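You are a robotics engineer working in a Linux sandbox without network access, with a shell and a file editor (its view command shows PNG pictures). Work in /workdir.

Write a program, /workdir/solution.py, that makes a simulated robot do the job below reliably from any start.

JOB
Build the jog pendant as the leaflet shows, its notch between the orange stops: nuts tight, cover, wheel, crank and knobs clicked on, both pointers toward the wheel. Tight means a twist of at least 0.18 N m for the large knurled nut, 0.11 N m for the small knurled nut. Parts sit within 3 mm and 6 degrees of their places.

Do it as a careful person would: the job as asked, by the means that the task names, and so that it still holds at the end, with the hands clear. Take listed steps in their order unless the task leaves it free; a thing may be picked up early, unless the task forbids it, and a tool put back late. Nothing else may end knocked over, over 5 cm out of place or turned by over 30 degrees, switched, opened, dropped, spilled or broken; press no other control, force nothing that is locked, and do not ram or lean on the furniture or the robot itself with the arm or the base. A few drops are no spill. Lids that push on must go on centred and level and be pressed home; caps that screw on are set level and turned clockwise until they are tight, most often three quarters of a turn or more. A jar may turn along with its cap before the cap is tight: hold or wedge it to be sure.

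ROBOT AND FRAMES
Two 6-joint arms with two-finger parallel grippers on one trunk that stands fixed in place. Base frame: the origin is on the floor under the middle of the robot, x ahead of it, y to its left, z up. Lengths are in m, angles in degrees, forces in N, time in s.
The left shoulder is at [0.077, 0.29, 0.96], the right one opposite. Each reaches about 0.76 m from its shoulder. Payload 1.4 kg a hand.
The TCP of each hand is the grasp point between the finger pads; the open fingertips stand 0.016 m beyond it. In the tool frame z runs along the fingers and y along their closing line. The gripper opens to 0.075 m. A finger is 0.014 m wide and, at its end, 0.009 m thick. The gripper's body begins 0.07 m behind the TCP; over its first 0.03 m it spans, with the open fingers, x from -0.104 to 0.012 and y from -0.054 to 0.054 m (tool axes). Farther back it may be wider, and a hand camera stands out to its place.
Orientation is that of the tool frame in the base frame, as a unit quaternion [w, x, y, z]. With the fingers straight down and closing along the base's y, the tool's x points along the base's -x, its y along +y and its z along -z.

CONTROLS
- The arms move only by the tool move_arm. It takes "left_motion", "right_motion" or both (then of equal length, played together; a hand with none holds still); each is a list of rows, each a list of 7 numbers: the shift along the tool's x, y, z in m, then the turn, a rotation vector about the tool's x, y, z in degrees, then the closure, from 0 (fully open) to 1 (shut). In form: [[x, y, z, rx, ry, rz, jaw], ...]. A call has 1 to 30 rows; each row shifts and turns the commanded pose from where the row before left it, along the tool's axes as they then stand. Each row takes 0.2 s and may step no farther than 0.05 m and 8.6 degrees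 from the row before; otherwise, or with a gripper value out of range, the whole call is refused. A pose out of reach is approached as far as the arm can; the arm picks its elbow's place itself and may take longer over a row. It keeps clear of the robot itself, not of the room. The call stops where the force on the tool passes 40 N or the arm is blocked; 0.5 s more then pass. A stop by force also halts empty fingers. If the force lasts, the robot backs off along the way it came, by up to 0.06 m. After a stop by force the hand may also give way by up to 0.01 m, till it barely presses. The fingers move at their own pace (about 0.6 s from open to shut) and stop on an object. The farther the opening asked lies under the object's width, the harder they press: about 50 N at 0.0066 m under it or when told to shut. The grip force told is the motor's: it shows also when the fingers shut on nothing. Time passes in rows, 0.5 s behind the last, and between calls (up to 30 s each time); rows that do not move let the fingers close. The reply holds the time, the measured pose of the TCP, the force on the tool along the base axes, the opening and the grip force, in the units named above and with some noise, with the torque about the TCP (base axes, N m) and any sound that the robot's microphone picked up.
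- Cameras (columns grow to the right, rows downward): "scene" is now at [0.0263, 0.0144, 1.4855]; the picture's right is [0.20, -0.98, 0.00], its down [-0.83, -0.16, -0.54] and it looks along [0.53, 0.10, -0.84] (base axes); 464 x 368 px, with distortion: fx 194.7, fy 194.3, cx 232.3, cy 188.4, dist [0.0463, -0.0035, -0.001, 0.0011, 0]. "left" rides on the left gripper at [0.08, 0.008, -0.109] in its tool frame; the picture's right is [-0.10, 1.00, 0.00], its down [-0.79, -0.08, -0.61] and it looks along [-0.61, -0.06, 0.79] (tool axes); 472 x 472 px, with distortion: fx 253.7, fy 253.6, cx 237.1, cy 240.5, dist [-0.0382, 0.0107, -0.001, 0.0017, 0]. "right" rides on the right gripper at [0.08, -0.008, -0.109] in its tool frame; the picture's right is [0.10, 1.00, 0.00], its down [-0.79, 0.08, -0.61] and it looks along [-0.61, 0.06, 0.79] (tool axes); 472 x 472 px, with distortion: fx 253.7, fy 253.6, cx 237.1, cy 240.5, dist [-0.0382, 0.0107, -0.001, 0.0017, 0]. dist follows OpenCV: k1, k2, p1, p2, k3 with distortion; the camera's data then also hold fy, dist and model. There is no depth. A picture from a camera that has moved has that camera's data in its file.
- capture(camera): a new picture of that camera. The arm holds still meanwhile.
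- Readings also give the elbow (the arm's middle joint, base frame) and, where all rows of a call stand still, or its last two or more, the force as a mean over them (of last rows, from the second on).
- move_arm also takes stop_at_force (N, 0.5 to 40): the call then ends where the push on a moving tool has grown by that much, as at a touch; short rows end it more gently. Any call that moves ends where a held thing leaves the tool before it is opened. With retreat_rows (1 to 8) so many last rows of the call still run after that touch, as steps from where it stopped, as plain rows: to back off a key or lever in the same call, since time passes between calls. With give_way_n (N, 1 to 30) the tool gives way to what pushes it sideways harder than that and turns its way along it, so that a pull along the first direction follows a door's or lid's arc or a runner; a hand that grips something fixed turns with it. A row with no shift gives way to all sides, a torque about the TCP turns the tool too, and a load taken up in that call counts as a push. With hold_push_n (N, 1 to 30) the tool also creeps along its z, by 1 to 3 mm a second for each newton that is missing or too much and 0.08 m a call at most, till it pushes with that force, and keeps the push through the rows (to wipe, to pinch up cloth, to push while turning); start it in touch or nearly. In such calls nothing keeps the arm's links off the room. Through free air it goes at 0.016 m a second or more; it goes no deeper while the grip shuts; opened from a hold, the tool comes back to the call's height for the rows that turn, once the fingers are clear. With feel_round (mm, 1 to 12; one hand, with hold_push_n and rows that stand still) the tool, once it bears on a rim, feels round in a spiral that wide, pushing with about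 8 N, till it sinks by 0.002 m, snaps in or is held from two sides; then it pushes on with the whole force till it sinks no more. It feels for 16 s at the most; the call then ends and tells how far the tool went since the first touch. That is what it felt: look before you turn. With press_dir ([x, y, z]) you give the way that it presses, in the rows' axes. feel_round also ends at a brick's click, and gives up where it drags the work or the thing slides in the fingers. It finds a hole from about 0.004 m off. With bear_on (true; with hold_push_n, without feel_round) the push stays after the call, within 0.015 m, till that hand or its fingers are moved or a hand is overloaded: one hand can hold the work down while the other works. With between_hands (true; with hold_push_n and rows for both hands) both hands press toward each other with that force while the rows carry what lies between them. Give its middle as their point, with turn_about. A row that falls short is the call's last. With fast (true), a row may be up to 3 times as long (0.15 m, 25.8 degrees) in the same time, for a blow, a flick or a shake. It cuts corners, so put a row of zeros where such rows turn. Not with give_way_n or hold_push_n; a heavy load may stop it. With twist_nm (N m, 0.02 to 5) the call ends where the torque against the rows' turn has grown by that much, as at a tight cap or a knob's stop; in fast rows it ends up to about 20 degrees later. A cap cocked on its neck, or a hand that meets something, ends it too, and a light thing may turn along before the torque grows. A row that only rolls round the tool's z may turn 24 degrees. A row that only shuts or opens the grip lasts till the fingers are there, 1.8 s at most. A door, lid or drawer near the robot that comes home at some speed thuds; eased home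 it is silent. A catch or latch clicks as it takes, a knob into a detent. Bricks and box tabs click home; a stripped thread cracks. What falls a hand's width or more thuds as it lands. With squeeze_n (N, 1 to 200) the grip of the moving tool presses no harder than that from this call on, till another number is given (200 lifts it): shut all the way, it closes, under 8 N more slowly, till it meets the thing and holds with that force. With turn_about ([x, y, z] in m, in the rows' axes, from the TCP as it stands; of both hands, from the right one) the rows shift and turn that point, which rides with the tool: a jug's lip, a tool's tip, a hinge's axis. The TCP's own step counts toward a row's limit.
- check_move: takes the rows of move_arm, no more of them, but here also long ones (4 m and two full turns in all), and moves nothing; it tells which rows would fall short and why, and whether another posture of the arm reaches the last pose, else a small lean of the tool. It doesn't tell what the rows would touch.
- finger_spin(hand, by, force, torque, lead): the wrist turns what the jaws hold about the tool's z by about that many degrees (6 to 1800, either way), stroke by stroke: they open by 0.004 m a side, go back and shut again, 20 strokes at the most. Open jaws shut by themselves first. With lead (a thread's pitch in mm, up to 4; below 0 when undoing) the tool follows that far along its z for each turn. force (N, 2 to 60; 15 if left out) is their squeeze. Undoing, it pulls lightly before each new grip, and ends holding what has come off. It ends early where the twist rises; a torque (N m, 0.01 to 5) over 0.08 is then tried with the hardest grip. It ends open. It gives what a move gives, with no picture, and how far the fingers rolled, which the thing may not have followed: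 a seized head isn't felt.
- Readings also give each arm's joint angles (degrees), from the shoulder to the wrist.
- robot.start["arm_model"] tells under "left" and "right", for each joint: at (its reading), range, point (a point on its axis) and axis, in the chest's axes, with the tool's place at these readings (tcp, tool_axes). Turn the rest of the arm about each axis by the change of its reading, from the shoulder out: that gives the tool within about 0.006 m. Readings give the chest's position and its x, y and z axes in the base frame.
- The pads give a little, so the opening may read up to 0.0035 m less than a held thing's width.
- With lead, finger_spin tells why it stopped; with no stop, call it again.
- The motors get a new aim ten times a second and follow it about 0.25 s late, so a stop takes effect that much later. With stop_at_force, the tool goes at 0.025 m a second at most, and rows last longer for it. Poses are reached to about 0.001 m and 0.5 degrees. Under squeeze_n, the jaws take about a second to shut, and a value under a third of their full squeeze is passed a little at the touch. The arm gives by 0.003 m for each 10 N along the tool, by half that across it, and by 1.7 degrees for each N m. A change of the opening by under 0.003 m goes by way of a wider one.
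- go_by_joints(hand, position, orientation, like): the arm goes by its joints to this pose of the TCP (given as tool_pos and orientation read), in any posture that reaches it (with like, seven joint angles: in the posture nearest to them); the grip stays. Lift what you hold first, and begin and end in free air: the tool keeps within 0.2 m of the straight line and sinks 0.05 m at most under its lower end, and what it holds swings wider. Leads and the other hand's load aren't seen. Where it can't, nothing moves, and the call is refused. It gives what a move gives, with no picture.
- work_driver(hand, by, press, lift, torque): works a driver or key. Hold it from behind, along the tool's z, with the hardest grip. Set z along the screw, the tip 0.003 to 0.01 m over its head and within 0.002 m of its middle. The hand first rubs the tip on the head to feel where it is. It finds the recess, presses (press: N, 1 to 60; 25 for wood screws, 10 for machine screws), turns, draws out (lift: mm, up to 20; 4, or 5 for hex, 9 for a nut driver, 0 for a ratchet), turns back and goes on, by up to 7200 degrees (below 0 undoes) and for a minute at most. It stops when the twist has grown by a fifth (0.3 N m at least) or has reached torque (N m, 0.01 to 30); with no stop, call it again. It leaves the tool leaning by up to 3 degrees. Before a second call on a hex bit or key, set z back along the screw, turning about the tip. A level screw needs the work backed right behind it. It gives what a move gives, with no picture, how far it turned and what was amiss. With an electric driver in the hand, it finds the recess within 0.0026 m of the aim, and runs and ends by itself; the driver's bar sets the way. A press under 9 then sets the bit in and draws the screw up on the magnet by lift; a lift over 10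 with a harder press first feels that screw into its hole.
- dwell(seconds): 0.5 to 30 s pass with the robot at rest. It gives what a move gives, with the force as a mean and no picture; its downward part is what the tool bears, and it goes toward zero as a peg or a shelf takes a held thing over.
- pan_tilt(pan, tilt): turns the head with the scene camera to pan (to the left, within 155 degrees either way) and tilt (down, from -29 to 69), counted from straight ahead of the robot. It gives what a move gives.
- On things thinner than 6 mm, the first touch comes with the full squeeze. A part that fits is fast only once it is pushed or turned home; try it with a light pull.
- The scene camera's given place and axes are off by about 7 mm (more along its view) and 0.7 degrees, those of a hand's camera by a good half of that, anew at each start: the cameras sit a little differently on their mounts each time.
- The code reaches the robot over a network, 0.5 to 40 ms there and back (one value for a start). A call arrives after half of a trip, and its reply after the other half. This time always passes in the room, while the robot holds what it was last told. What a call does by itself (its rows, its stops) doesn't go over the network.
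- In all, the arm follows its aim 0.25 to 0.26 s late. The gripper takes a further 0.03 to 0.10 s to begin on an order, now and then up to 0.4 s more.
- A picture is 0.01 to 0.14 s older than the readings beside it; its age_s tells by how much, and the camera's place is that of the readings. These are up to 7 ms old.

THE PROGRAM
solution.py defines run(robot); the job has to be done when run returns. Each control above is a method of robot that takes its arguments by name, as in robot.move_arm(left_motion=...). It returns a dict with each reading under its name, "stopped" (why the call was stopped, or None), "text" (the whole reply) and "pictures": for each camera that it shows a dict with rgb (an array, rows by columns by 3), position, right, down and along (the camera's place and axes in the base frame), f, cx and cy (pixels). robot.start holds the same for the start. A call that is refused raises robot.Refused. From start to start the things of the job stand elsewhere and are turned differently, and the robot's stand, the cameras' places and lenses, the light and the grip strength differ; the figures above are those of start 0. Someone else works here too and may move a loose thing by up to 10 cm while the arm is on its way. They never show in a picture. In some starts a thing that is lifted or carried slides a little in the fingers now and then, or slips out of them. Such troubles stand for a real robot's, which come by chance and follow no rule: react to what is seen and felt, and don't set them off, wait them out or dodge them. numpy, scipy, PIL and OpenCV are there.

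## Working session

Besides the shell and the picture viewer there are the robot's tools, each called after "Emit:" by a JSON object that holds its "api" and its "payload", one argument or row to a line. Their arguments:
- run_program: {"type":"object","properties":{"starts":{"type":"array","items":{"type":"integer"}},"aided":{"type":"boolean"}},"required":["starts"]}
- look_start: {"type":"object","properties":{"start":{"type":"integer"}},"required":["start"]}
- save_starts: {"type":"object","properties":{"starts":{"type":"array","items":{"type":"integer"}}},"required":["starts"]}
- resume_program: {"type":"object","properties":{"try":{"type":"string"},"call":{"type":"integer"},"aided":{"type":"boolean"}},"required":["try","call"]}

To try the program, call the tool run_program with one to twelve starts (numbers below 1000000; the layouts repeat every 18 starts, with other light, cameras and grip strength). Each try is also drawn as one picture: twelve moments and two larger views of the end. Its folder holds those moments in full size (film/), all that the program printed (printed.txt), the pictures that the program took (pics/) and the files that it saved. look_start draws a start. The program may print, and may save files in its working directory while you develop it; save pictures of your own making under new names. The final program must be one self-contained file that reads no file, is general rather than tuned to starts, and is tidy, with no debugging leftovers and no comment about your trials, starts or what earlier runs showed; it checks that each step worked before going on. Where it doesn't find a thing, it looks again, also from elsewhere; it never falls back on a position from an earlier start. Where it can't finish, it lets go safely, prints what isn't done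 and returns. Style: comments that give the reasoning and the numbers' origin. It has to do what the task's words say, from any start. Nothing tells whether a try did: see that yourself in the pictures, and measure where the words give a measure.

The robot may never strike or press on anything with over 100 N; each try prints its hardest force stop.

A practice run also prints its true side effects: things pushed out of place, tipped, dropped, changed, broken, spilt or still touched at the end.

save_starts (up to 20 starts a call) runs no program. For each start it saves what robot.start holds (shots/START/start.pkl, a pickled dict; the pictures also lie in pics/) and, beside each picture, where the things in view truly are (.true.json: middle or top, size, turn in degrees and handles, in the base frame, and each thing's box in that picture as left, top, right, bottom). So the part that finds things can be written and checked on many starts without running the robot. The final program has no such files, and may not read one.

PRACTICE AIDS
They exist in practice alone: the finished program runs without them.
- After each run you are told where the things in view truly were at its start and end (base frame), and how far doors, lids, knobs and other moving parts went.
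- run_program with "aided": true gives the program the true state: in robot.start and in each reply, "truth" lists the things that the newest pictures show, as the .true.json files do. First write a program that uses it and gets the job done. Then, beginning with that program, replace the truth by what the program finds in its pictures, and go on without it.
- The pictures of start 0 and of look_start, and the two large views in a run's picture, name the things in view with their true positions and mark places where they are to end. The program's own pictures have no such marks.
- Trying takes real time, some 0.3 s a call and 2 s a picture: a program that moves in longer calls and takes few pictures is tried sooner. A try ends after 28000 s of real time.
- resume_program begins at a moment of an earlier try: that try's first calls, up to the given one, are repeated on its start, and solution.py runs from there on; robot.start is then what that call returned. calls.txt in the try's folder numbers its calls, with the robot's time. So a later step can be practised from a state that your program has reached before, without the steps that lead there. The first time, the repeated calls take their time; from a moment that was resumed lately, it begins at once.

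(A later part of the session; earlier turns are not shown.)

```bash
cd /workdir; cat src/f_bench.py src/g_plan.py src/z_dev.py
```

```text
# ---------------------------------------------------------------------------
# The bench: what lies where, and moving over it.
# ---------------------------------------------------------------------------

EXTENT = (-220, -500), (350, 500)       # the part of the bench, round the cradle, that the arms can reach


class Bench:
    def __init__(self, robot):
        self.link = Link(robot)
        self.arms = [Arm(self.link, side) for side in ("left", "right")]
        self.cradle = Thing(CRADLE, pose())
        self.cradle.fixed = True
        self.things = [self.cradle]
        self.room = None        # a map of the distance from what is known to be free of walls and the leaflet
        self.mat = None         # the points of a grid at which the mat showed
        self.edges = None       # its lowest and highest x and y
        self.last_goal = None   # the arm that moved last, and where to
        self.shunned = []       # such pairs that led to trouble, each with a cost

    def bodies(self, *but):
        return [thing.body for thing in self.things if thing not in but]

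    def loose(self, kind):
        return [thing for thing in self.things if thing.kind is kind and not thing.fixed]

    def missing(self):
        return [kind for kind in LOOSE_KINDS
                for _ in range(kind.count - sum(thing.kind is kind for thing in self.things))]

    # --- Looking

    def look(self, arm):
        """A picture, with its camera's pose tied to the cradle where enough of that shows."""
        arm.drift = pose()
        view, tool, covariance = arm.view(), arm.tool(), arm.uncertainty()
        if arm.held:
            arm.held.T = tool @ arm.hold
        fixed = [thing for thing in self.things if thing.fixed]
        bodies, doubt = self.bodies(*fixed), np.sqrt(np.trace(covariance[:3, :3]))
        if len(view.edges([thing.body for thing in fixed], bodies)[0]) > 50:
            fit = locate([view], CRADLE.shape, [pose()], np.linalg.inv(covariance), 2 * doubt + 2, bodies, mean=pose(),
                         search=10 if len(arm.sightings) < 6 else 5, riders=[thing.body for thing in fixed[1:]])
            if fit.quality > 0.44:
                view.anchored = True
                if not arm.held and all(np.abs(q - arm.joints()).max() > 8 for q, _, _ in arm.sightings):
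                    arm.learn(inv(tool) @ fit.T, fit.information)
                view.cam = inv(fit.T) @ view.cam
                arm.drift = inv(fit.T) @ tool @ inv(arm.tool())
            dbg("look", arm.side, fit=fit, off=gap(view.cam @ inv(arm.mount), tool), quiet=True)
        dbg("look ", view=view, quiet=True)
        if arm.held:
            arm.held.T = arm.tool() @ arm.hold
        return view

    def vantage(self, arm, target, distance, turn=0.0, above=18.0):
        """A pose from which the camera sees the target that many degrees above the fingers, or None."""
        sight = rot(Y * above) @ unit(Z * TIP - arm.mount[:3, 3])
        for lean, share in itertools.product((0, 10, 20, 30, 40), (1, 0.5, 0)):
            R = hand_pose(Z, arm.bearing(target) + share * turn, lean)[:3, :3]
            tool = pose(target - R @ (distance * sight + arm.mount[:3, 3]), R)
            if self.overshoot(tool) < 0 and self.misgivings(arm, tool) < 10 and \
                    self.clearance(self.hand(arm, tool)) > 15 and arm.solve(tool) is not None:
                return tool
        return None

    def look_at(self, arm, target, distance, turns, above=18.0):
        views, last = [], None
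        for turn in turns:
            tool = self.vantage(arm, target, distance, turn, above)
            if tool is not None and (last is None or np.linalg.norm(gap(tool, last)) > 10):
                self.travel(arm, tool)
                views.append(self.look(arm))
                last = tool
        return views

    def find_cradle(self):
        """Make the cradle the origin. The hands start a good 0.2 m over the bench, and the head looks at it."""
        head = told_camera(self.link.state["pictures"]["scene"])
        for arm in self.arms:
            start = arm.tool()
            aim = apply(head, Z * (start[2, 3] - 220 - head[2, 3]) / head[2, 2])
            for x, y in ((-150, 0), (-270, 0), (-200, 130), (-200, -130), (-50, 0)):
                lookouts = [hand_pose((aim[0] + x - 2 * lean, aim[1] + y, start[2, 3]), 0, lean) for lean in (0, 15, 30)]
                for lookout in [T for T in lookouts if arm.solve(T) is not None][:1]:
                    self.clear_way(arm)
                    arm.move(lookout)
                    fit = find_cradle(arm.view())
                    dbg("cradle", fit.quality, fit.T[:3, 3], tilt_of(fit.T))
                    if fit.quality > 0.4:
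                        seen = inv(arm.tool()) @ fit.T
                        for each in self.arms:
                            each.base = inv(pose(fit.T[:3, 3], yaw=yaw_of(fit.T)))
                        arm.learn(seen, fit.information)
                        return
        raise Trouble("the cradle was not found")

    def calibrate(self, arm):
        """Learn the arm's errors from views of the cradle, and return these."""
        views, outward = [], 1 if arm.side == "left" else -1
        for x, distance, turn in ((0, 330, 0), (-20, 270, 0), (20, 260, -45), (0, 250, 45), (-30, 230, 90), (50, 230, 0)):
            tool = self.vantage(arm, X * x, distance, outward * turn)
            if tool is None:
                continue
            self.travel(arm, tool)
            if not views:
                arm.measure_mount()
            if not arm.sightings:
                fit = find_cradle(arm.view())
                if fit.quality < 0.4:
                    continue
                arm.learn(inv(arm.tool()) @ fit.T, fit.information)
            views.append(self.look(arm))
        if len(arm.sightings) < 3:
            raise Trouble(f"the {arm.side} hand's camera did not get a good sight of the cradle")
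        return views

    def note_mat(self, views):
        """Where the mat shows, the bench is free of walls and the leaflet; so is the floor between it and the robot."""
        plan = Plan(views, *EXTENT)
        region, (x, y) = plan.mat_region(), np.moveaxis(plan.grid, -1, 0)
        self.mat = plan.grid[::6, ::6][region[::6, ::6]]
        self.edges = plan.grid[region].min(axis=0), plan.grid[region].max(axis=0)
        free = np.maximum.accumulate(region[::-1])[::-1]
        free |= (x < x[region].min()) & (y < self.arms[0].shoulder[1] + 90)
        self.room = cv2.distanceTransform(np.uint8(~free), cv2.DIST_L2, 5) * Plan.CELL

    def outside(self, points):
        """How far the points lie outside the free room, seen from above."""
        cells = np.clip((points[..., :2] - EXTENT[0]) / Plan.CELL, 0, np.array(self.room.shape) - 1).astype(int)
        return self.room[cells[..., 0], cells[..., 1]]

    def survey(self, shift=(0, 0), turn=0.0):
        """Look over the whole mat, each arm over its own side, and take stock."""
        views = []
        for arm, side in zip(self.arms, (1, -1)):
            if not arm.sightings or len(arm.sightings) < 3:
                views += self.calibrate(arm)
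                self.note_mat(views)
            for x, y in ((150, 60), (-30, 90), (-30, 210), (150, 190), (140, 310), (-30, 320)):
                views += self.look_at(arm, vec(x + shift[0], side * y + shift[1], 0), 260, [turn - side * 15])
                if y > 150:
                    self.note_mat(views)
        self.take_stock(views, *EXTENT)

    def take_stock(self, views, low, high):
        """Forget the things that the views show to be gone, and add the missing ones that they show."""
        for thing in [thing for thing in self.things if not thing.fixed and not any(a.held is thing for a in self.arms)]:
            bodies = self.bodies(thing)
            good = best_views(views, thing.kind, thing.T, bodies, 2, least=0.6)
            if good and locate(good, thing.kind.shape, [thing.T], PROPPED, 6, bodies).quality < 0.27:
                dbg("gone", thing.kind.name, thing.middle)
                self.things.remove(thing)
        if self.missing() and views:
            plan = Plan(views, low, high)
            # Things may overhang the mat's edge, but those on the leaflet beyond it are only drawings.
            plan.region = (self.outside(plan.grid) < 25) & (plan.grid[..., 0] > self.edges[0][0] - 30)
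            found = identify(plan, self.missing(), self.things)
            self.things += found
            dbg("found", *[f"{t.kind.name[-5:]} {t.quality:.2f}" for t in found], "| missing", *[k.name for k in self.missing()])

    # --- Keeping clear

    def hand(self, arm, tool):
        """Points on the gripper and on what it holds, were the tool there."""
        points = hand_points(round(arm.opening()))
        if arm.held:
            points = np.vstack([points, apply(arm.hold, arm.held.kind.skin)])
        return apply(tool, points)

    def clearance(self, points, *but):
        """How far the points stay from the things, up to 30 mm."""
        least, low = 30.0, points[points[:, 2] < 130]
        for thing in self.things:
            if thing not in but and not any(arm.held is thing for arm in self.arms):
                local = (low - thing.T[:3, 3]) @ thing.T[:3, :3]
                local = local[((local > thing.kind.shape.low - least) & (local < thing.kind.shape.high + least)).all(axis=1)]
                if len(local):
                    least = min(least, thing.kind.shape.distance(local).min())
        return least

    def overshoot(self, tool):
        """How far the hand and wrist would stand out of the room they are allowed."""
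        if self.room is None:
            return -1.0
        points = apply(tool, BULK)
        # The leaflet leans back; but the tray of the machine to the right, which is 140 mm higher than
        # the bench, begins within 30 mm of the mat.
        allowed = np.minimum(15 + 0.25 * points[:, 2], 60)
        right = points[:, 1] < self.edges[0][1]
        allowed[right] = np.where(points[right, 2] < 165, 20, np.where(points[right, 0] < 50, 200, 20))
        # The wall is 65 mm left of the mat, and the wrist's motors stand out by 85 mm toward it.
        wall = max(points[:, 1].max(), apply(tool, WRIST)[1] + 80) - (self.edges[1][1] + 45)
        return max((self.outside(points) - allowed).max(), wall)

    def misgivings(self, arm, tool):
        """The cost of working where, and as, this arm has met trouble before."""
        return sum(cost for other, T, cost in self.shunned if other is arm and
                   np.linalg.norm(gap(T, tool)[:2]) < 20 + cost and np.linalg.norm(gap(T, tool)[3:]) < 8 + cost / 2)

    def clear_way(self, arm):
        """Park the other arm, high up before its shoulder."""
        for other in self.arms:
            if other is not arm:
                self.park(other)

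    def park(self, arm):
        other_side = 0 if arm.side == "left" else -40
        rest = arm.base @ hand_pose(arm.pivots[0] + arm.errors[6:] + (170, other_side, 30))
        if np.linalg.norm(arm.tool()[:3, 3] - rest[:3, 3]) > 40:
            if arm.sightings:
                self.travel(arm, rest, alone=False)
            else:
                arm.move(rest)

    def raised(self, arm, tool, level, inward):
        """The pose lifted till hand and load are at that level and drawn off the bench's sides, with its joint angles."""
        sideways = np.clip(tool[1, 3], inward - 360, 360 - inward) - tool[1, 3] if inward else 0
        return arm.within_reach(shifted(tool, vec(0, sideways, max(0.0, level - self.hand(arm, tool)[:, 2].min()))))

    def travel(self, arm, goal, alone=True):
        """Up, over and down to the goal, no higher than needed: what slips out then falls least."""
        if alone:
            self.clear_way(arm)
        start, options, self.last_goal = arm.tool(), [], (arm, goal)
        limit = max(0, self.overshoot(start), self.overshoot(goal)) + 5
        for level, inward in itertools.product((20, 35, 50, 70, 90, 120, 175), (0, 110)):
            ends, q = zip(*[self.raised(arm, T, level, inward) for T in (start, goal)])
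            way = [pose(ends[0][:3, 3] + t * (ends[1] - ends[0])[:3, 3], arm.model(q[0] + t * (q[1] - q[0]))[0][:3, :3])
                   for t in np.linspace(0, 1, int(np.linalg.norm(gap(*ends)) / 12) + 2)]
            above = [self.raised(arm, T, level, 0)[0] for T in (start, goal)]
            way += [nudged(a, gap(b, a) * t) for a, b in zip(above, ends) for t in (0, 0.25, 0.5, 0.75) if inward]
            fault = max(max(12 - self.clearance(self.hand(arm, T)), self.overshoot(T) - limit) for T in way)
            options.append((fault, [above[0], *ends, above[1], goal]))
            if fault < 0:
                break
        stops = min(options, key=lambda option: option[0])[1]
        for last, T in zip([start] + stops, stops):
            if np.linalg.norm(gap(T, last)) > 1:
                arm.move(T, pace=28.0 if arm.held else 40.0)


# ---------------------------------------------------------------------------
# Choosing the arm and the grasp that take a thing from where it is to where it should go.
# ---------------------------------------------------------------------------

class Errand:
    """An arm, its tool's pose in the thing's frame, the width gripped, the opening to come with, and the goal."""

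    def __init__(self, cost, arm, grasp, width, opening, goal):
        self.cost, self.arm, self.grasp, self.width, self.opening, self.goal = cost, arm, grasp, width, opening, goal


def lowest_tip(tool, opening=0.0):
    return apply(tool, [(x, side * (opening / 2 + 9), TIP) for x in (-7, 7) for side in (-1, 1)])[:, 2].min()


def grasps(thing, lean):
    """The grasps with this lean against the thing's own upright: (cost, tool pose in its frame, width)."""
    for rank, (tips, width, yaws) in enumerate(thing.kind.grips):
        for yaw in yaws:
            grasp = hand_pose(vec(*tips) + 4 * Z, yaw, lean) @ pose(Z * (4 - TIP))      # about the pads' lower end
            if abs(lean) < 60:
                grasp = shifted(grasp, Z * max(0.0, tips[2] - lowest_tip(grasp)))
            under = 0.3 - lowest_tip(thing.T @ grasp, width + 8)
            if under < 3.5 and (thing.T @ grasp)[2, 2] < -0.5:
                yield 0.5 * bool(rank), shifted(grasp, thing.T[2, :3] * max(0.0, under)), width


class Planner:
    """Weighs up hand poses for one thing. A cost of 1 is a slight drawback, 10 a real risk."""

    def __init__(self, bench, thing):
        self.bench, self.thing, self.known = bench, thing, {}

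    def room_for(self, tool, width, gaps):
        """The opening that leaves the most room on both sides of the fingers, and that room."""
        def room(gap):
            points = apply(tool, hand_points(round(width + 2 * gap)))
            return min(self.bench.clearance(points, self.thing), points[hand_points(0)[:, 2] < -20, 2].min() - 3)
        shut = room(0) + 1
        return max((min(gap, room(gap), shut), min(width + 2 * gap, FULL_OPENING)) for gap in gaps)

    def effort(self, arm, tool, width, gaps, rise):
        """The cost of working at this pose and of rising from it, with the best opening; None if it can't be."""
        key = (arm.side, width, gaps, *np.round(tool[:3] * (20, 20, 20, 1)).ravel())
            self.known[key] = None
            q = arm.solve(tool, margin=4.0) if abs(wrap(yaw_of(tool @ pose(yaw=180)) - arm.bearing(tool[:3, 3]))) < 135 else None
            if q is not None and arm.solve(shifted(tool, Z * rise), margin=1.0) is not None:
                room, opening = self.room_for(tool, width, gaps)
                overshoot = self.bench.overshoot(tool)
                if room > 0 and overshoot < 10:
                    cost = (q[5] / 100) ** 4 + (q[5] / 150) ** 2 + ((q[4] - 90) / 35) ** 2 + (max(0, 45 - q[2]) / 20) ** 2
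                    cost += (max(0, max(gaps) - room) / 2.5) ** 2 + (max(0, overshoot + 5) / 5) ** 2
                    self.known[key] = cost + self.bench.misgivings(arm, tool), opening

    def best(self, goals, rise, stiffness):
        """The cheapest errand to one of the (cost, pose) goals, cheapest first. Leaning by stiffness degrees costs 1."""
        best, upright = None, tilt_of(self.thing.T) < 45
        for lean in sorted(range(-30, 51, 10) if upright else range(-130, 131, 10), key=abs):
            base, picks = (lean / stiffness) ** 2 if upright else abs(lean) / 30, []
            if best and base >= best.cost:
                break
            for arm, (extra, grasp, width) in itertools.product(self.bench.arms, grasps(self.thing, lean)):
                effort = self.effort(arm, self.thing.T @ grasp, width, (3, 4.5, 7), 40)
                if effort:
                    picks.append(Errand(base + extra + effort[0], arm, grasp, width, effort[1], None))
            for pick in sorted(picks, key=lambda pick: pick.cost)[:12]:
                for cost, goal in goals:
                    if best and pick.cost + cost >= best.cost:
                        break
                    effort = self.effort(pick.arm, goal @ pick.grasp, pick.width, (2.5,), rise)
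                    if effort and (not best or pick.cost + cost + effort[0] < best.cost):
                        best = Errand(pick.cost + cost + effort[0], pick.arm, pick.grasp, pick.width, pick.opening, goal)
        return best

    def onward(self, arm, goals):
        """The cheapest errand to one of the goals for the arm that already holds the thing."""
        grasp, width, errands = inv(arm.hold), arm.opening() + 1, []
        for cost, goal in goals:
            effort = self.effort(arm, goal @ grasp, width, (4,), 30)
            if effort:
                errands.append(Errand(cost + effort[0], arm, grasp, width, effort[1], goal))
            if len(errands) > 20:
                break
        return min(errands, key=lambda errand: errand.cost, default=None)

    def free_places(self, fitter):
        """Places on the mat from which the arm called fitter can take the thing upright, as (cost, pose), best first."""
        kind, spots, goals = self.thing.kind, self.bench.mat, []
        on_mat_map = cKDTree(spots)
        far = np.linalg.norm(spots - fitter.shoulder[:2], axis=1)
        costs = np.maximum(0, np.maximum(far - 490, 290 - far)) / 15 + np.linalg.norm(spots - self.thing.T[:2, 3], axis=1) / 200
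        others = cKDTree(np.vstack([apply(other.T, other.kind.skin)[:, :2]
                                    for other in self.bench.things if other is not self.thing]))
        inside = np.array([self.bench.clearance(np.array([[*spot, z] for z in (2, 8)]), self.thing) < 1 for spot in spots])
        for yaw in range(0, 360, 15 if kind.radius > 50 else 30):
            corners = apply(pose(yaw=yaw), kind.shape.corners)
            outline = spots[:, None] + np.vstack([halo_of(corners, 0, 30)[:, :2] * share for share in (1, 0.5)])
            free = (others.query(outline)[0].min(axis=1) > (6 if kind.radius > 50 else 14)) & ~inside
            free &= (on_mat_map.query(outline)[0].max(axis=1) < 11) & (costs < 6)
            for k in sorted(np.flatnonzero(free), key=costs.__getitem__)[:12]:
                twist = max(0, abs(wrap(yaw - fitter.bearing(np.r_[spots[k], 0]))) - 95) / 5 + abs(wrap(yaw)) / 180
                goals.append((costs[k] + twist * (kind.turn == 360), pose(np.r_[spots[k], 0], yaw=yaw)))
        return sorted(goals, key=lambda goal: goal[0])

    def aside(self, fitter):
        return self.best(self.free_places(fitter), 30, 20)


# ======================= DEV ONLY =======================
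import pickle as _pickle, time as _time, traceback as _tb
class _Rec:
    def __init__(s,robot):
        s._r=robot; s.start=robot.start; s.Refused=robot.Refused; s.log=[('start',{},s._strip(robot.start))]; s.n=0; s.npic=0; s.truth={}
    def _strip(s,r):
        r=dict(r)
        if 'pictures' in r: r['pictures']={c:{k:v for k,v in p.items() if k!='rgb'} for c,p in r['pictures'].items()}
        return r
    def __getattr__(s,name):
        def f(**k):
            r=getattr(s._r,name)(**k); s.log.append((name,k,s._strip(r))); s.n+=1
            if name=='capture': s.npic+=1; r['pictures'][k['camera']]['index']=s.npic
            if 'time_s' in r: s.t=r['time_s']
            extra=[l for l in r.get('text','').split('\n') if not l.startswith(('time_s','left_','right_','chest','head','left joints','right joints','stops so far')) and l.strip()]
            if extra and name!='capture': dbg('  >>',name,*extra,quiet=True)
            return r
        return f
    t=0
REC=None; MARKS=[]; LINES=[]; VIEWS={}
_view_init=View.__init__
def _vi(s,picture,cam,gripper):
    _view_init(s,picture,cam,gripper); s.index=picture.get('index')
View.__init__=_vi
def _fmt(a):
    if isinstance(a,(float,np.floating)): return '%.2f'%a
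    if isinstance(a,np.ndarray): return '['+' '.join('%.1f'%x for x in a.ravel())+']'
    return str(a)
def dbg(*a,quiet=False,view=None,show=(),fit=None,**k):
    line=' '.join(_fmt(x) for x in a)+''.join(f' {n}={_fmt(x)}' for n,x in k.items())
    if fit is not None: line+=' q=%.2f n=%d'%(fit.quality,fit.count)
    if view is not None:
        line+=f' #{view.index}'
        VIEWS[view.index]=dict(cam=view.cam,gripper=[T for _,T in view.gripper],things=[(t.kind.name,t.T.copy()) for t in BENCH[0].things] if BENCH else [])
    if REC is not None: line='%4d %4.0fs '%(REC.n+N0,REC.t)+line
    LINES.append(line)
    if not quiet and LOUD: print(line)
BENCH=[]; N0=0; LOUD=False
def _kind(name): return [k for k in LOOSE_KINDS+[CRADLE] if k.name==name][0]
def _state(b):
    ix=lambda t:None if t is None else b.things.index(t)
    return dict(n=REC.n+N0,things=[{**t.__dict__,'kind':t.kind.name} for t in b.things],
        arms=[{**{k:v for k,v in a.__dict__.items() if k!='link'},'held':ix(a.held)} for a in b.arms],
        bench={k:v for k,v in b.__dict__.items() if k not in('link','arms','things','cradle','seated','last_goal','shunned')},seated={k:ix(t) for k,t in getattr(b,'seated',{}).items()},clicks=b.link.clicks,state={k:v for k,v in b.link.state.items() if k not in('pictures','truth')})
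CHECK={}
def checkpoint(b,name):
    CHECK[name]=_pickle.loads(_pickle.dumps(_state(b))); dbg('CHECKPOINT',name)
def restore(cls,robot,st):
    global N0
    N0=st['n']; b=cls.__new__(cls); b.link=Link(robot); b.link.state={**st['state'],**b.link.state}; b.__dict__.update(st['bench']); b.things=[]; b.last_goal=None; b.shunned=[]; b.link.clicks=st.get('clicks',0); b.__dict__.setdefault('turned',{}); b.__dict__.setdefault('tight',set())
    for d in st['things']:
        t=Thing(_kind(d['kind']),d['T']); t.__dict__.update({**d,'kind':t.kind}); b.things.append(t)
    b.cradle=b.things[0]; b.arms=[]; b.seated={k:b.things[i] for k,i in st['seated'].items()}
    for d in st['arms']:
        a=Arm.__new__(Arm); a.__dict__.update(d); a.link=b.link; a.held=None if d['held'] is None else b.things[d['held']]; b.arms.append(a)
    BENCH[:]=[b]; return b
def dev_run(robot,main):
    global REC
    REC=_Rec(robot); np.set_printoptions(precision=2,suppress=True,linewidth=200); t0=_time.time(); c0=_time.process_time()
    try: main(REC)
    except Exception: LINES.append(_tb.format_exc()); print(_tb.format_exc().strip().split("\n")[-1][:200])
    _pickle.dump(dict(n0=N0,log=REC.log,marks=MARKS,views=VIEWS,check=CHECK),open('rec.pkl','wb')); open('log.txt','w').write('\n'.join(LINES)+'\n')
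    print('real %.0f cpu %.0f'%(_time.time()-t0,_time.process_time()-c0))
def tr(b,*names):
    o=[]; T=b.link.state.get('truth',[]); c=[t for t in T if 'cradle' in t['name']]
    if c: tr.c=np.array(c[0]['centre'])*(1000,1000,0)+(0,0,740)
    for t in T:
        if any(n in t['name'] for n in names) and t['centre'][2]>.765 and hasattr(tr,'c'): o+=[t['name'][-5:],(np.array(t['centre'])*1000-tr.c).round(),wrap(t['yaw']+90),t['tilt']]
    return ' '.join(_fmt(x) for x in o).replace('.00','').replace('.0 ',' ').replace('.0]',']')
```

```bash
cd /workdir; sed -n 1,290p src/h_job.py
```

```text
# ---------------------------------------------------------------------------
# The job.
# ---------------------------------------------------------------------------

class Seat:
    """Where a part belongs: on which earlier part, at which place of that, and how it gets there.

    entries: heights above the seat at which it starts to go over or into something, the last the tight one.
    stiffness: the lean of the hand that counts as a slight drawback.
    clicks: whether it has to be pressed home.
    twist: for a nut, the torque (N m) that makes it tight.
    patience: the cost of going there directly above which the part is rather laid down on the way.
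    """

    def __init__(self, name, kind, parent, at, entries, stiffness=15, clicks=False, twist=None, patience=4):
        self.name, self.kind, self.parent, self.at = name, kind, parent, vec(*at)
        self.entries, self.stiffness, self.clicks, self.twist, self.patience = entries, stiffness, clicks, twist, patience


SEATS = [
    Seat("shell", SHELL, "cradle", (0, 0, 14.3), [8.6]),
    Seat("board", BOARD, "shell", (BOARD_X + 0.3, 0, 7.3), [10.2]),
    Seat("near switch", SWITCH, "board", (SWITCH_XS[0] - BOARD_X, 0, BOARD_TOP), [4.5]),
    Seat("far switch", SWITCH, "board", (SWITCH_XS[1] - BOARD_X, 0, BOARD_TOP), [4.5]),
    Seat("encoder", ENCODER, "board", (ENCODER_X - BOARD_X, 0, BOARD_TOP), [4.5]),
    Seat("gland", GLAND, "shell", (-84.8, 0, 4.8), [13], 40),
    Seat("cover", COVER, "shell", (0, 0, 18.1), [36, 17], 8, clicks=True),
    Seat("ring", RING, "encoder", (0, 0, 22.1), [24.3, 14.3]),
    Seat("near nut", SMALL_NUT, "near switch", (0, 0, 25.3), [14.5], twist=0.11),
    Seat("far nut", SMALL_NUT, "far switch", (0, 0, 25.3), [14.5], twist=0.11),
    Seat("large nut", LARGE_NUT, "encoder", (0, 0, 31.1), [14.8], twist=0.18),
    Seat("wheel", WHEEL, "encoder", (0, 0, 37), [9], 10, clicks=True),
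    Seat("near knob", KNOB, "near switch", (0, 0, 31.2), [8.8], 10, clicks=True),
    Seat("far knob", KNOB, "far switch", (0, 0, 31.2), [8.8], 10, clicks=True),
    Seat("crank", CRANK, "wheel", (0, -15, 5.7), [8], 25, clicks=True, patience=20),    # it is hard to stand it up
]


class Job(Bench):
    def __init__(self, robot):
        super().__init__(robot)
        self.seated = {"cradle": self.cradle}
        self.turned = {}        # for each nut, how far the hand has turned it
        self.tight = set()
        self.last_seen = {}     # for each kind, where one was lost sight of

    def place_of(self, seat):
        parent = self.seated[seat.parent]
        yaw = yaw_of(self.seated.get("shell", parent).T if parent.kind is not BOARD else parent.T)
        return pose(parent.T[:3, 3] + rot(Z * (yaw_of(parent.T) if parent.kind.turn == 360 else 0)) @ seat.at, yaw=yaw)

    # --- Finding a thing

    def refit(self, views, thing, prior, reach=3.0, mean=None):
        """Correct the thing's pose from the views; returns the quality of the fit."""
        fit = locate(views, thing.kind.shape, [thing.T], prior, reach, self.bodies(thing), mean=mean)
        if fit.quality > 0.25:
            thing.T, thing.quality = fit.T, fit.quality
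        return fit.quality

    def nearer_arm(self, point):
        return min(self.arms, key=lambda arm: np.linalg.norm(point - arm.shoulder))

    def inspect(self, thing, arm):
        """Look at the thing closely from two sides; tells whether it is still there."""
        views = self.look_at(arm, thing.middle, 205 + thing.kind.radius / 2, (-35, 35))
        if views:
            seen = examine(views[::-1], thing.kind, thing.T, self.bodies(thing), 9)
            dbg("inspect", thing.kind.name, seen.quality, gap(seen.T, thing.T), "tilt", tilt_of(seen.T), seen.middle, view=views[-1])
            if seen.quality > 0.29:
                thing.T, thing.quality = seen.T, seen.quality
                return True
        self.things.remove(thing)
        return False

    def search(self, kind, near):
        """Look again for a thing: round where it last was, then over the whole mat from changing places."""
        if near is not None:
            views = []
            for dx, dy in ((0, 0), (70, 60), (70, -60), (-70, 60), (-70, -60)):
                target = near * (1, 1, 0) + (dx, dy, 0)
                views += self.look_at(self.nearer_arm(target), target, 250, [dy / 3])
                if len(views) in (1, 3, 5):
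                    self.take_stock(views, near[:2] - 170, near[:2] + 170)
                    if kind not in self.missing():
                        return
        for shift, turn in (((0, 0), 25), ((40, 45), -25), ((-30, -40), 0)):
            if self.loose(kind):
                return
            self.survey(shift, turn)

    def fetch(self, kind):
        """A loose thing of the kind, freshly seen."""
        for _ in range(4):
            if not self.loose(kind) or kind in self.last_seen:
                self.search(kind, self.last_seen.pop(kind, None))
            if not self.loose(kind):
                break
            thing = min(self.loose(kind), key=lambda thing: np.linalg.norm(thing.middle))
            if self.inspect(thing, self.nearer_arm(thing.middle + Y * -40)):
                return thing
            self.search(kind, thing.middle)
            for found in self.loose(kind):
                if np.linalg.norm(found.middle - thing.middle) < 8:
                    return found
        raise Trouble(f"the {kind.name} was not found")

    # --- Taking and leaving

    def descend(self, arm, measure, height, last, about=None):
        """Come down from a height over a goal to the last height, steering by pictures.

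        measure() takes a picture and tells the nudge that leads to the goal. Friction leaves the arm a little off
        its command at each stop, so each picture is heeded less than the one before; and while the hand is
        not in line at the last height, it bobs, which frees the joints.
        """
        for k in range(9):
            miss = measure() + np.r_[Z * height, 0, 0, 0]
            aside, askew = np.linalg.norm(miss[:2]), np.linalg.norm(miss[3:])
            dbg("  descend", height, miss)
            if height <= last and k > 0 and (aside < 0.7 + 0.12 * k and askew < 1 + 0.2 * k or k == 8):
                return miss
            miss *= max(0.4, 1 / (1 + 0.7 * k))
            lower = max(last, height - 5) if height > last + 8 else last
            if height > last:
                arm.creep(miss + np.r_[Z * (lower - height), 0, 0, 0], about=about)
            else:
                arm.creep(miss + np.r_[Z * 5, 0, 0, 0], -Z * 5, about=about)
            height = lower

    def ease_off(self, arm):
        """Take the load off the hand, which would else spring when it lets go."""
        arm.creep(gap(shifted(arm.tool(), -Z * 2), arm.aimed()))

    def touch_down(self, arm):
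        """Lower the hand till it no longer follows and bears down with more than the joints' friction accounts for."""
        for _ in range(6):
            before = arm.tool()[2, 3]
            arm.creep(-Z * 4)
            if before - arm.tool()[2, 3] < 1.6 and arm.push() > 3:
                return

    def pick(self, thing, errand):
        arm, kind = errand.arm, thing.kind
        flat = tilt_of(thing.T) < 3 and thing.T[2, 3] < 3.5
        arm.jaws(errand.opening, squeeze_n=200)

        def measure(touching=False):
            # A picture tells a thing's distance to only 2 mm; the height of the mat, where known, tells it better.
            view = self.look(arm)
            floor, doubt = (lowest_tip(arm.tool()), 0.7) if touching else (0, 1.2 if view.anchored else 3)
            mean = pose(np.r_[thing.T[:2, 3], floor], yaw=yaw_of(thing.T)) if flat else None
            prior = spread(4, 4, doubt, 0.6, 0.6, 4) if flat else spread(4, 4, 2, 2, 2, 3)
            quality = self.refit([view], thing, prior, 6, mean)
            if quality < 0.25:
                quality = self.refit([view], thing, spread(8, 8, 8, 2, 2, 4), 16)
            dbg("hover", quality, thing.T[:3, 3], view=view, quiet=True)
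            if quality < 0.25:
                raise Trouble(f"the {kind.name} is no longer where it was")
            return gap(thing.T @ errand.grasp, arm.tool())

        tips = lowest_tip(thing.T @ errand.grasp, errand.opening) - (thing.T[2, 3] if flat else 0)
        hover, thin = min(thing.corners[:, 2].max() - tips, 16) + 4, flat and tips < 1
        self.travel(arm, shifted(thing.T @ errand.grasp, Z * (hover + 8)))
        miss = self.descend(arm, measure, hover + 8, hover)
        if thin:
            arm.creep(-Z * (hover + 1 - miss[2]))
            self.touch_down(arm)
        else:
            arm.creep(-Z * (hover - 3 - miss[2]))
            for _ in range(3):
                miss = measure()
                if abs(miss[2]) < 1.2:
                    break
                arm.creep(miss * (0.4, 0.4, 1, 0, 0, 0))
        miss = measure(thin)
        dbg("down", miss, "tips", lowest_tip(arm.tool()), arm.push())
        if np.linalg.norm(miss[:2]) > 4.5:
            raise Trouble(f"the fingers are not round the {kind.name}")

        arm.jaws(0)
        dbg("grip", arm.opening(), errand.width)
        if not -4.5 < arm.opening() - errand.width < 1.4:
            arm.jaws(errand.opening)
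            raise Trouble(f"the fingers did not get the {kind.name} properly")
        hold = inv(arm.tool()) @ thing.T
        arm.held, arm.hold = thing, shifted(hold, -Y * apply(hold, apply(errand.grasp, Z * TIP))[1])
        self.check_hold(arm, self.look(arm), fresh=True)
        arm.creep(Z * (10 + 9 * thin))
        self.check_hold(arm, self.look(arm), fresh=True)

    def check_hold(self, arm, view, fresh=False):
        """See how the thing sits in the fingers now; it may slide in the pads' plane."""
        thing, tool = arm.held, view.cam @ inv(arm.mount)
        prior = spread(*((1.5, 0.4, 0.7, 1.5, 1.5, 3) if fresh else (1.5, 0.3, 1.5, 0.7, 4, 0.7)), axes=tool)
        bodies, members = self.bodies(thing), [(thing.kind.shape, pose())]
        if thing.kind.radius < 40:      # a small thing's size tells its distance worse than the pick did
            sight = unit(thing.middle - view.eye)
            prior[:3, :3] += 100 * np.outer(sight, sight)
        fit = locate([view], thing.kind.shape, [thing.T], prior, 4, bodies)
        # The first sight is against the plain mat. Later ones are against clutter, and must be clearly better.
        stay = 0.0 if fresh or thing.kind.radius > 40 else fit_edges([view], members, thing.T, 1e4 * prior, bodies, 3).support
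        dbg("hold", fit.support, stay, gap(inv(tool) @ fit.T, arm.hold), "open", arm.opening(), view=view)
        if fit.support > max(0.36, stay + 0.08):
            thing.T, arm.hold = fit.T, inv(tool) @ fit.T

    def release(self, arm, gap=2.5):
        thing = arm.held
        self.ease_off(arm)
        thing.T = arm.tool() @ arm.hold
        arm.jaws(arm.opening() + 2 * gap + 2)
        arm.held = None
        return thing

    def put_down(self, errand):
        arm = errand.arm
        self.travel(arm, shifted(errand.goal, Z * 10) @ inv(arm.hold))
        self.check_hold(arm, self.look(arm))
        arm.creep(-Z * 17)
        thing = self.release(arm, 4)
        thing.T = on_mat(thing.kind, thing.T)
        arm.creep(Z * 15)

    # --- Fitting

    def follow_assembly(self, view):
        """The parts have play in the cradle; see where they are now."""
        parts = [thing for thing in self.things if thing.fixed and thing is not self.cradle]
        if parts and view.anchored:
            fit = fit_edges([view], [thing.body for thing in parts], pose(), spread(0.2, 0.2, 0.01, 0.01, 0.01, 0.1),
                            self.bodies(*parts), 3)
            for thing in parts:
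                thing.T = fit.T @ thing.T

    def offset(self, arm, seat, turn):
        """Take a picture, and tell the nudge that would bring the held part to its seat."""
        view = self.look(arm)
        self.check_hold(arm, view)
        self.follow_assembly(view)
        dbg("offset", view.anchored, self.place_of(seat)[:3, 3], quiet=True)
        return gap(self.place_of(seat) @ pose(yaw=turn), arm.held.T)

    def sight_of(self, arm):
        """The direction in which the camera sees the held part."""
        return unit(arm.held.middle - apply(arm.tool(), arm.mount[:3, 3]))

    def is_home(self, arm, seat, miss):
        """Whether the held part is in its seat. Of a small one a picture tells the direction well, the distance badly."""
        if arm.held.kind.radius > 40:
            return miss[2] > -1.5 and np.linalg.norm(miss[:2]) < 2
        sight = self.sight_of(arm)
        along = miss[:3] @ sight
        return along < max(3.2, 0.4 * seat.entries[-1]) and np.linalg.norm(miss[:3] - along * sight) < 1.9

    def press_home(self, arm, seat, measure, aim, clicks):
        """The part stands on something with 3 N. Coax it into its seat; returns whether it went."""
        miss = measure()
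        dbg("standing", seat.name, miss, arm.push())
        if self.link.clicks > clicks if seat.clicks else seat.entries[-1] > 6 and self.is_home(arm, seat, miss):
            return True
        if np.linalg.norm(miss[:2] + aim[:2]) > 3.5 and -miss[2] > seat.entries[-1] - 2:
            return False
        # On a chamfer, a harder push that leans toward the seat slides it in. A part that is nearer to the
        # camera than it seems would look just the same, so the push leans that way as well.
        pressed = np.r_[6 * unit(miss[:2] + aim[:2] + 0.6 * unit(self.sight_of(arm)[:2])), -14]
        arm.creep(pressed)
        miss = measure()
        dbg("shoved", seat.name, miss, arm.push())
        while seat.clicks and self.link.clicks <= clicks and arm.push() < 17 and pressed[2] > -40 \
                and miss[2] > 2.5 - seat.entries[-1]:
            step = np.r_[-0.5 * pressed[:2], -10]
            arm.creep(step)
            pressed, miss = pressed + step, measure()
            dbg("pressed", seat.name, miss, arm.push())
        arm.creep(-pressed, pace=5)
        miss = measure()
        dbg("eased", seat.name, miss, arm.push())
        return self.link.clicks > clicks if seat.clicks else self.is_home(arm, seat, miss)

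    def insert(self, seat, errand):
        """Take the held part to its seat and put it in, lifting it and aiming anew as long as it stands on the rim."""
        arm, turn = errand.arm, yaw_of(inv(self.place_of(seat)) @ errand.goal)
        entries, height = list(seat.entries), seat.entries[0] + 12

        def measure():
            return self.offset(arm, seat, turn)

        self.travel(arm, shifted(errand.goal, Z * height) @ inv(arm.hold))
```

```bash
cd /workdir; sed -n 290,560p src/h_job.py
```

```text
        self.travel(arm, shifted(errand.goal, Z * height) @ inv(arm.hold))
        # What is least sure is how far the part is from the camera, so later tries aim farther and nearer.
        for farther in (0, 0, 0, 1.2, -1.2, 2.4, -2.4, 0.6, -0.6, 3.6, -3.6):
            aim = np.r_[farther * unit(self.sight_of(arm)[:2]), 0, 0, 0, 0]
            entry, floor = entries[0], entries[1] + 3 if entries[1:] else -7
            miss = self.descend(arm, lambda: measure() + aim, height, entry + 3, arm.hold)
            clicks = self.link.clicks
            arm.creep(-Z * (7 - miss[2]), pace=1)
            arm.creep(-Z * (entry - 4 - floor))
            if entries[1:]:
                miss = measure()
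                dbg("passing", seat.name, miss, arm.push())
                if -miss[2] < entry - 3:
                    entries, height = entries[1:], floor
                    continue
            elif self.press_home(arm, seat, measure, aim, clicks):
                return turn
            height = entry + 8
            arm.creep(Z * (height - floor))
        raise Trouble(f"the {seat.name} does not go into its place")

    def two_views(self, arm, target):
        """A picture from where the hand is, and one from well round to the side."""
        first = self.look(arm)
        turn = wrap(yaw_of(arm.tool() @ pose(yaw=180)) - arm.bearing(target))
        return [first] + self.look_at(arm, target, 185, [turn - 70 if turn > 0 else turn + 70], above=12)

    def measure_seated(self, views, thing, place):
        """The thing's pose as the views show it near its place, as a miss, and how well they show it."""
        self.follow_assembly(views[-1])
        thing.T = place
        quality = self.refit(views[::-1], thing, spread(2, 2, 3, 4, 4, 4), 4)
        dbg("seated", thing.kind.name, quality, gap(thing.T, place), thing.T[:3, 3], [v.anchored for v in views], view=views[-1])
        return gap(thing.T, place), quality

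    def confirm(self, seat, arm, turn):
        """Let go, and see from two sides whether the part sits in its place."""
        thing = self.release(arm)
        arm.creep(Z * 15)
        views = self.two_views(arm, thing.middle)
        place = self.place_of(seat) @ pose(yaw=turn)
        miss, quality = self.measure_seated(views, thing, place)
        level = np.linalg.norm(miss[3:5]) < (12 if seat.twist else 5) and abs(miss[5]) < 5
        if not seat.clicks and not (quality > 0.25 and level and np.linalg.norm(miss[:2]) < 2 and miss[2] < 1.8):
            raise Trouble(f"the {seat.name} does not sit in its place")
        thing.T = pose(place[:3, 3] + 0.7 * miss[:3] * (1, 1, 0), yaw=yaw_of(thing.T))
        thing.fixed, self.seated[seat.name] = True, thing

    def neighbours(self, thing):
        """The loose parts that lie on the thing, and those that lie within a finger's room of it."""
        riders, beside = [], []
        for other in self.things:
            if other is not thing and other.kind.grips and not other.fixed:
                skin = apply(other.T, other.kind.skin)
                gaps = [thing.kind.shape.distance(apply(inv(thing.T), skin - Z * drop)).min() for drop in (0, 3, 6, 10)]
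                if min(gaps) < 0 and other.middle[2] > max(thing.middle[2], other.kind.middle[2]) + 1.5:
                    riders.append(other)
                elif gaps[0] < 25:
                    beside.append(other)
        return riders, beside

    def shift(self, thing, errand):
        dbg("relay", thing.kind.name, errand.arm.side, errand.cost, errand.goal[:3, 3], yaw_of(errand.goal))
        self.pick(thing, errand)
        self.put_down(errand)

    def clear_away(self, things):
        """Take one of the things to a free place; tells whether that changed anything."""
        for thing in things:
            if not self.inspect(thing, self.nearer_arm(thing.middle)):
                return True
            errand = Planner(self, thing).aside(self.arms[0])
            if errand:
                self.shift(thing, errand)
                return True
        return False

    def mount(self, seat):
        """Fit one part. Where no grasp suits both ends of its way, it is first laid down somewhere handier."""
        for relays in range(6):
            thing = self.fetch(seat.kind)
            riders, beside = self.neighbours(thing)
            if self.clear_away(riders):
                continue
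            planner, place = Planner(self, thing), self.place_of(seat)
            goals = [(0, place @ pose(yaw=yaw)) for yaw in range(0, 360, seat.kind.turn or 15)]
            errand = planner.best(goals, seat.entries[0] + 12, seat.stiffness)
            dbg("direct", errand and errand.cost)
            if errand is None or errand.cost > seat.patience + 6 * relays:
                detour = planner.aside(self.nearer_arm(place[:3, 3]))
                if detour and (errand is None or detour.cost + 2 < errand.cost):
                    self.shift(thing, detour)
                    continue
            if errand:
                dbg("errand", seat.name, errand.arm.side, errand.cost, "yaw", yaw_of(thing.T @ errand.grasp @ pose(yaw=180)), "lean", 180 - tilt_of(errand.grasp), "open", errand.opening)
                self.pick(thing, errand)
                self.confirm(seat, errand.arm, self.insert(seat, errand))
                return
            if not self.clear_away(beside):
                break
        raise Trouble(f"no arm can take the {seat.kind.name} to its place")

    # --- The nuts

    THREAD = 3.0        # a nut slides down to this far above its end, and the pitch is 1 mm
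    STROKE = 40.0       # each way; farther round, a finger would meet the neighbouring nut

    @staticmethod
    def nut_grip(foot, yaw):
        """The grip on a nut that comes down on the point foot; the lower corner of the fingertips stays just above that.

        Leaning by 15 degrees puts the wrist over the nut, so that the arm's large joints hardly move in a stroke,
        and lifts the backs of the fingers over the neighbouring shaft.
        """
        return hand_pose(foot + Z * 5.5, yaw, 15) @ pose(Z * (3 - TIP))

    def wrench(self, foot):
        """The arm, and the middle yaw of its strokes, that best turn a nut there."""
        options = []
        for arm, middle in itertools.product(self.arms, (0, -8, 8)):
            joints = [arm.solve(self.nut_grip(foot, middle + self.STROKE * k / 2)) for k in range(-2, 3)]
            if all(q is not None for q in joints):
                options.append((abs(middle) / 8 + max(0, 55 - min(q[2] for q in joints)) / 5, arm.side, arm, middle))
        if not options:
            raise Trouble("no arm can turn the nut")
        return min(options, key=lambda option: option[:2])[2:]

    def stroke(self, arm, nut, foot, yaws, squeeze, twist):
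        """Grip the nut, turn it through the yaws and let go; returns the last yaw, and whether the twist ended it."""
        width = 2 * nut.kind.radius
        arm.jaws(0, squeeze_n=squeeze)
        if abs(arm.opening() - width) > 3:
            raise Trouble(f"the fingers did not get the {nut.kind.name}")
        stopped = arm.trace([self.nut_grip(foot, yaw) for yaw in yaws[1:]], twist_nm=twist)
        yaw = yaw_of(arm.aimed() @ pose(yaw=180))
        dbg("stroke", squeeze, yaws[0] - yaw, "twist", arm.twist(), vec(*arm.read("contact_force")), arm.opening(), stopped and stopped[:60], tr(self, "nut"))
        arm.jaws(width + 8, squeeze_n=200)
        return yaw, "torque" in str(stopped)

    def tighten(self, seat):
        """Run the nut down its thread by strokes of the wrist, and pull it tight."""
        nut, foot = self.seated[seat.name], self.place_of(seat)[:3, 3] - Z * self.THREAD
        (arm, middle), trim, stops = self.wrench(foot), np.zeros(3), 0
        yaw = middle + self.STROKE

        def measure():
            self.look(arm)
            return gap(self.nut_grip(foot, yaw), arm.tool())

        arm.jaws(2 * nut.kind.radius + 8, squeeze_n=200)
        self.travel(arm, shifted(self.nut_grip(foot, yaw), Z * 25))
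        self.descend(arm, measure, 25, 15)
        arm.creep(-Z * 15)
        for _ in range(32):
            turned = self.turned.get(seat.name, 0)
            nut.T = shifted(self.place_of(seat), -Z * min(self.THREAD, turned / 400))
            # The last part is turned slowly, since the arm runs on for 0.3 s after a stop, and too much twist
            # would wrench the cover off. The pads then need 1 N of squeeze for each 0.011 N m, and some to spare.
            last = turned > 1000 or stops
            yaws = middle + (np.linspace(30, -30, 31) if last else np.linspace(self.STROKE, -self.STROKE, 11))
            if abs(yaw - yaws[0]) > 1:
                arm.trace([self.nut_grip(foot + trim, yaw + share * (yaws[0] - yaw))
                           for share in (0.1, 0.3, 0.55, 0.78, 0.93, 1)], fast=True)
            yaw = yaws[0]
            for _ in range(3):
                miss = measure()[:3]
                dbg("  nut miss", miss, trim, arm.push())
                trim = np.clip(trim + 0.3 * miss, -4, 4)
                if np.linalg.norm(miss) < (3 if last else 4.5):
                    break
                arm.follow([self.nut_grip(foot + trim + share * miss, yaw) for share in (0.7, 0)], 2.5)
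            yaw, stopped = self.stroke(arm, nut, foot + trim, yaws, 90 * seat.twist + 15 if last else 15, seat.twist + 0.03)
            self.turned[seat.name] = turned + yaws[0] - yaw
            # It is tight when a fresh grip meets the twist at once. Before its three turns that is doubted longer.
            stops = stops + 1 if stopped and yaws[0] - yaw < 25 else int(stopped)
            if stops >= (2 if turned > 1050 else 4):
                break
        else:
            raise Trouble(f"the {seat.name} does not get tight")
        arm.creep(Z * 22)
        down = shifted(self.place_of(seat), -Z * self.THREAD)
        miss, quality = self.measure_seated(self.two_views(arm, foot), nut, down)
        nut.T = down
        if quality > 0.25 and miss[2] > 2:
            raise Trouble(f"the {seat.name} is not down")
        self.tight.add(seat.name)

    # --- A cover that has sprung off

    def reclick(self):
        """Square the cover with the shell by gripping both at once, and press it on with the shut fingers."""
        cover, clicks = self.seated["cover"], self.link.clicks
        planner = Planner(self, cover)

        def visit(grasps, width, opening):
            efforts = [(planner.effort(arm, cover.T @ grasp, width, (2,), 40), arm, cover.T @ grasp)
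                       for grasp in grasps for arm in self.arms]
            efforts = [(effort[0], arm, tool) for effort, arm, tool in efforts if effort]
            if not efforts:
                raise Trouble("no arm can press the cover on again")
            arm, tool = min(efforts, key=lambda effort: effort[0])[1:]
            arm.jaws(opening, squeeze_n=200)
            self.travel(arm, shifted(tool, Z * 30))
            self.descend(arm, lambda: self.look(arm) and gap(tool, arm.tool()), 30, 22)
            arm.creep(-Z * 22)
            return arm

        for x in (-30, 30):
            arm = visit([hand_pose((x, 0, -6), 0, lean) @ pose(-Z * TIP) for lean in (0, 15, 30)], 58, 70)
            arm.jaws(0, squeeze_n=20)
            arm.jaws(70, squeeze_n=200)
        for xs in ((10, -27), (-27, -64)):
            arm = visit([hand_pose((x, y, 14), yaw, lean) @ pose(-Z * TIP) for x in xs for y in (-22, 0, 22)
                         for yaw in (-90, -45, 0, 45, 90) for lean in (0, 15)], 0, 0)
            arm.creep(-Z * 25)
            arm.creep(Z * 35)
            if self.link.clicks > clicks:
                return
        raise Trouble("the cover does not click on again")

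    # --- The whole

    def let_go(self):
        """After a mishap: set down what a hand still holds, and note what it has lost."""
        for arm in self.arms:
            thing = arm.held
            if thing and arm.grips():
                self.ease_off(arm)
                arm.creep(Z * 25)
                planner = Planner(self, thing)
                errand = planner.onward(arm, planner.free_places(self.arms[0])) or planner.onward(arm, planner.free_places(arm))
                if errand:
                    self.put_down(errand)
                    continue
            if thing:
                thing.T, arm.held = arm.tool() @ arm.hold, None
                self.things.remove(thing)
                self.last_seen[thing.kind] = thing.middle
            arm.jaws(max(arm.span, min(arm.opening() + 8, FULL_OPENING)), squeeze_n=200)

    def attempt(self, step, *arguments):
        """Do the step, starting it afresh after each mishap."""
        for left in range(6, -1, -1):
            try:
                if left < 6:
                    self.let_go()
                return step(*arguments)
            except Trouble as trouble:
                dbg("TROUBLE", trouble)
                if not left:
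                    raise
                if self.last_goal:
                    self.shunned.append((*self.last_goal, 20 if isinstance(trouble, Bump) else 2))

    def sprung(self):
        """Whether fewer parts are clicked on than have been."""
        return self.link.clicks < sum(seat.clicks for seat in SEATS if seat.name in self.seated)

    def build(self):
        if self.room is None:
            self.attempt(self.find_cradle)
            self.attempt(self.survey)
        for seat in SEATS:
            if seat.name not in self.seated:
                self.attempt(self.mount, seat)
                checkpoint(self, seat.name + " on")
            if seat.twist and seat.name not in self.tight:
                self.attempt(self.tighten, seat)
            if self.sprung():
                self.attempt(self.reclick)
            dbg("DONE", seat.name, self.link.clicks, tr(self, "nut", "cover", "knob", "wheel", "crank"))
```

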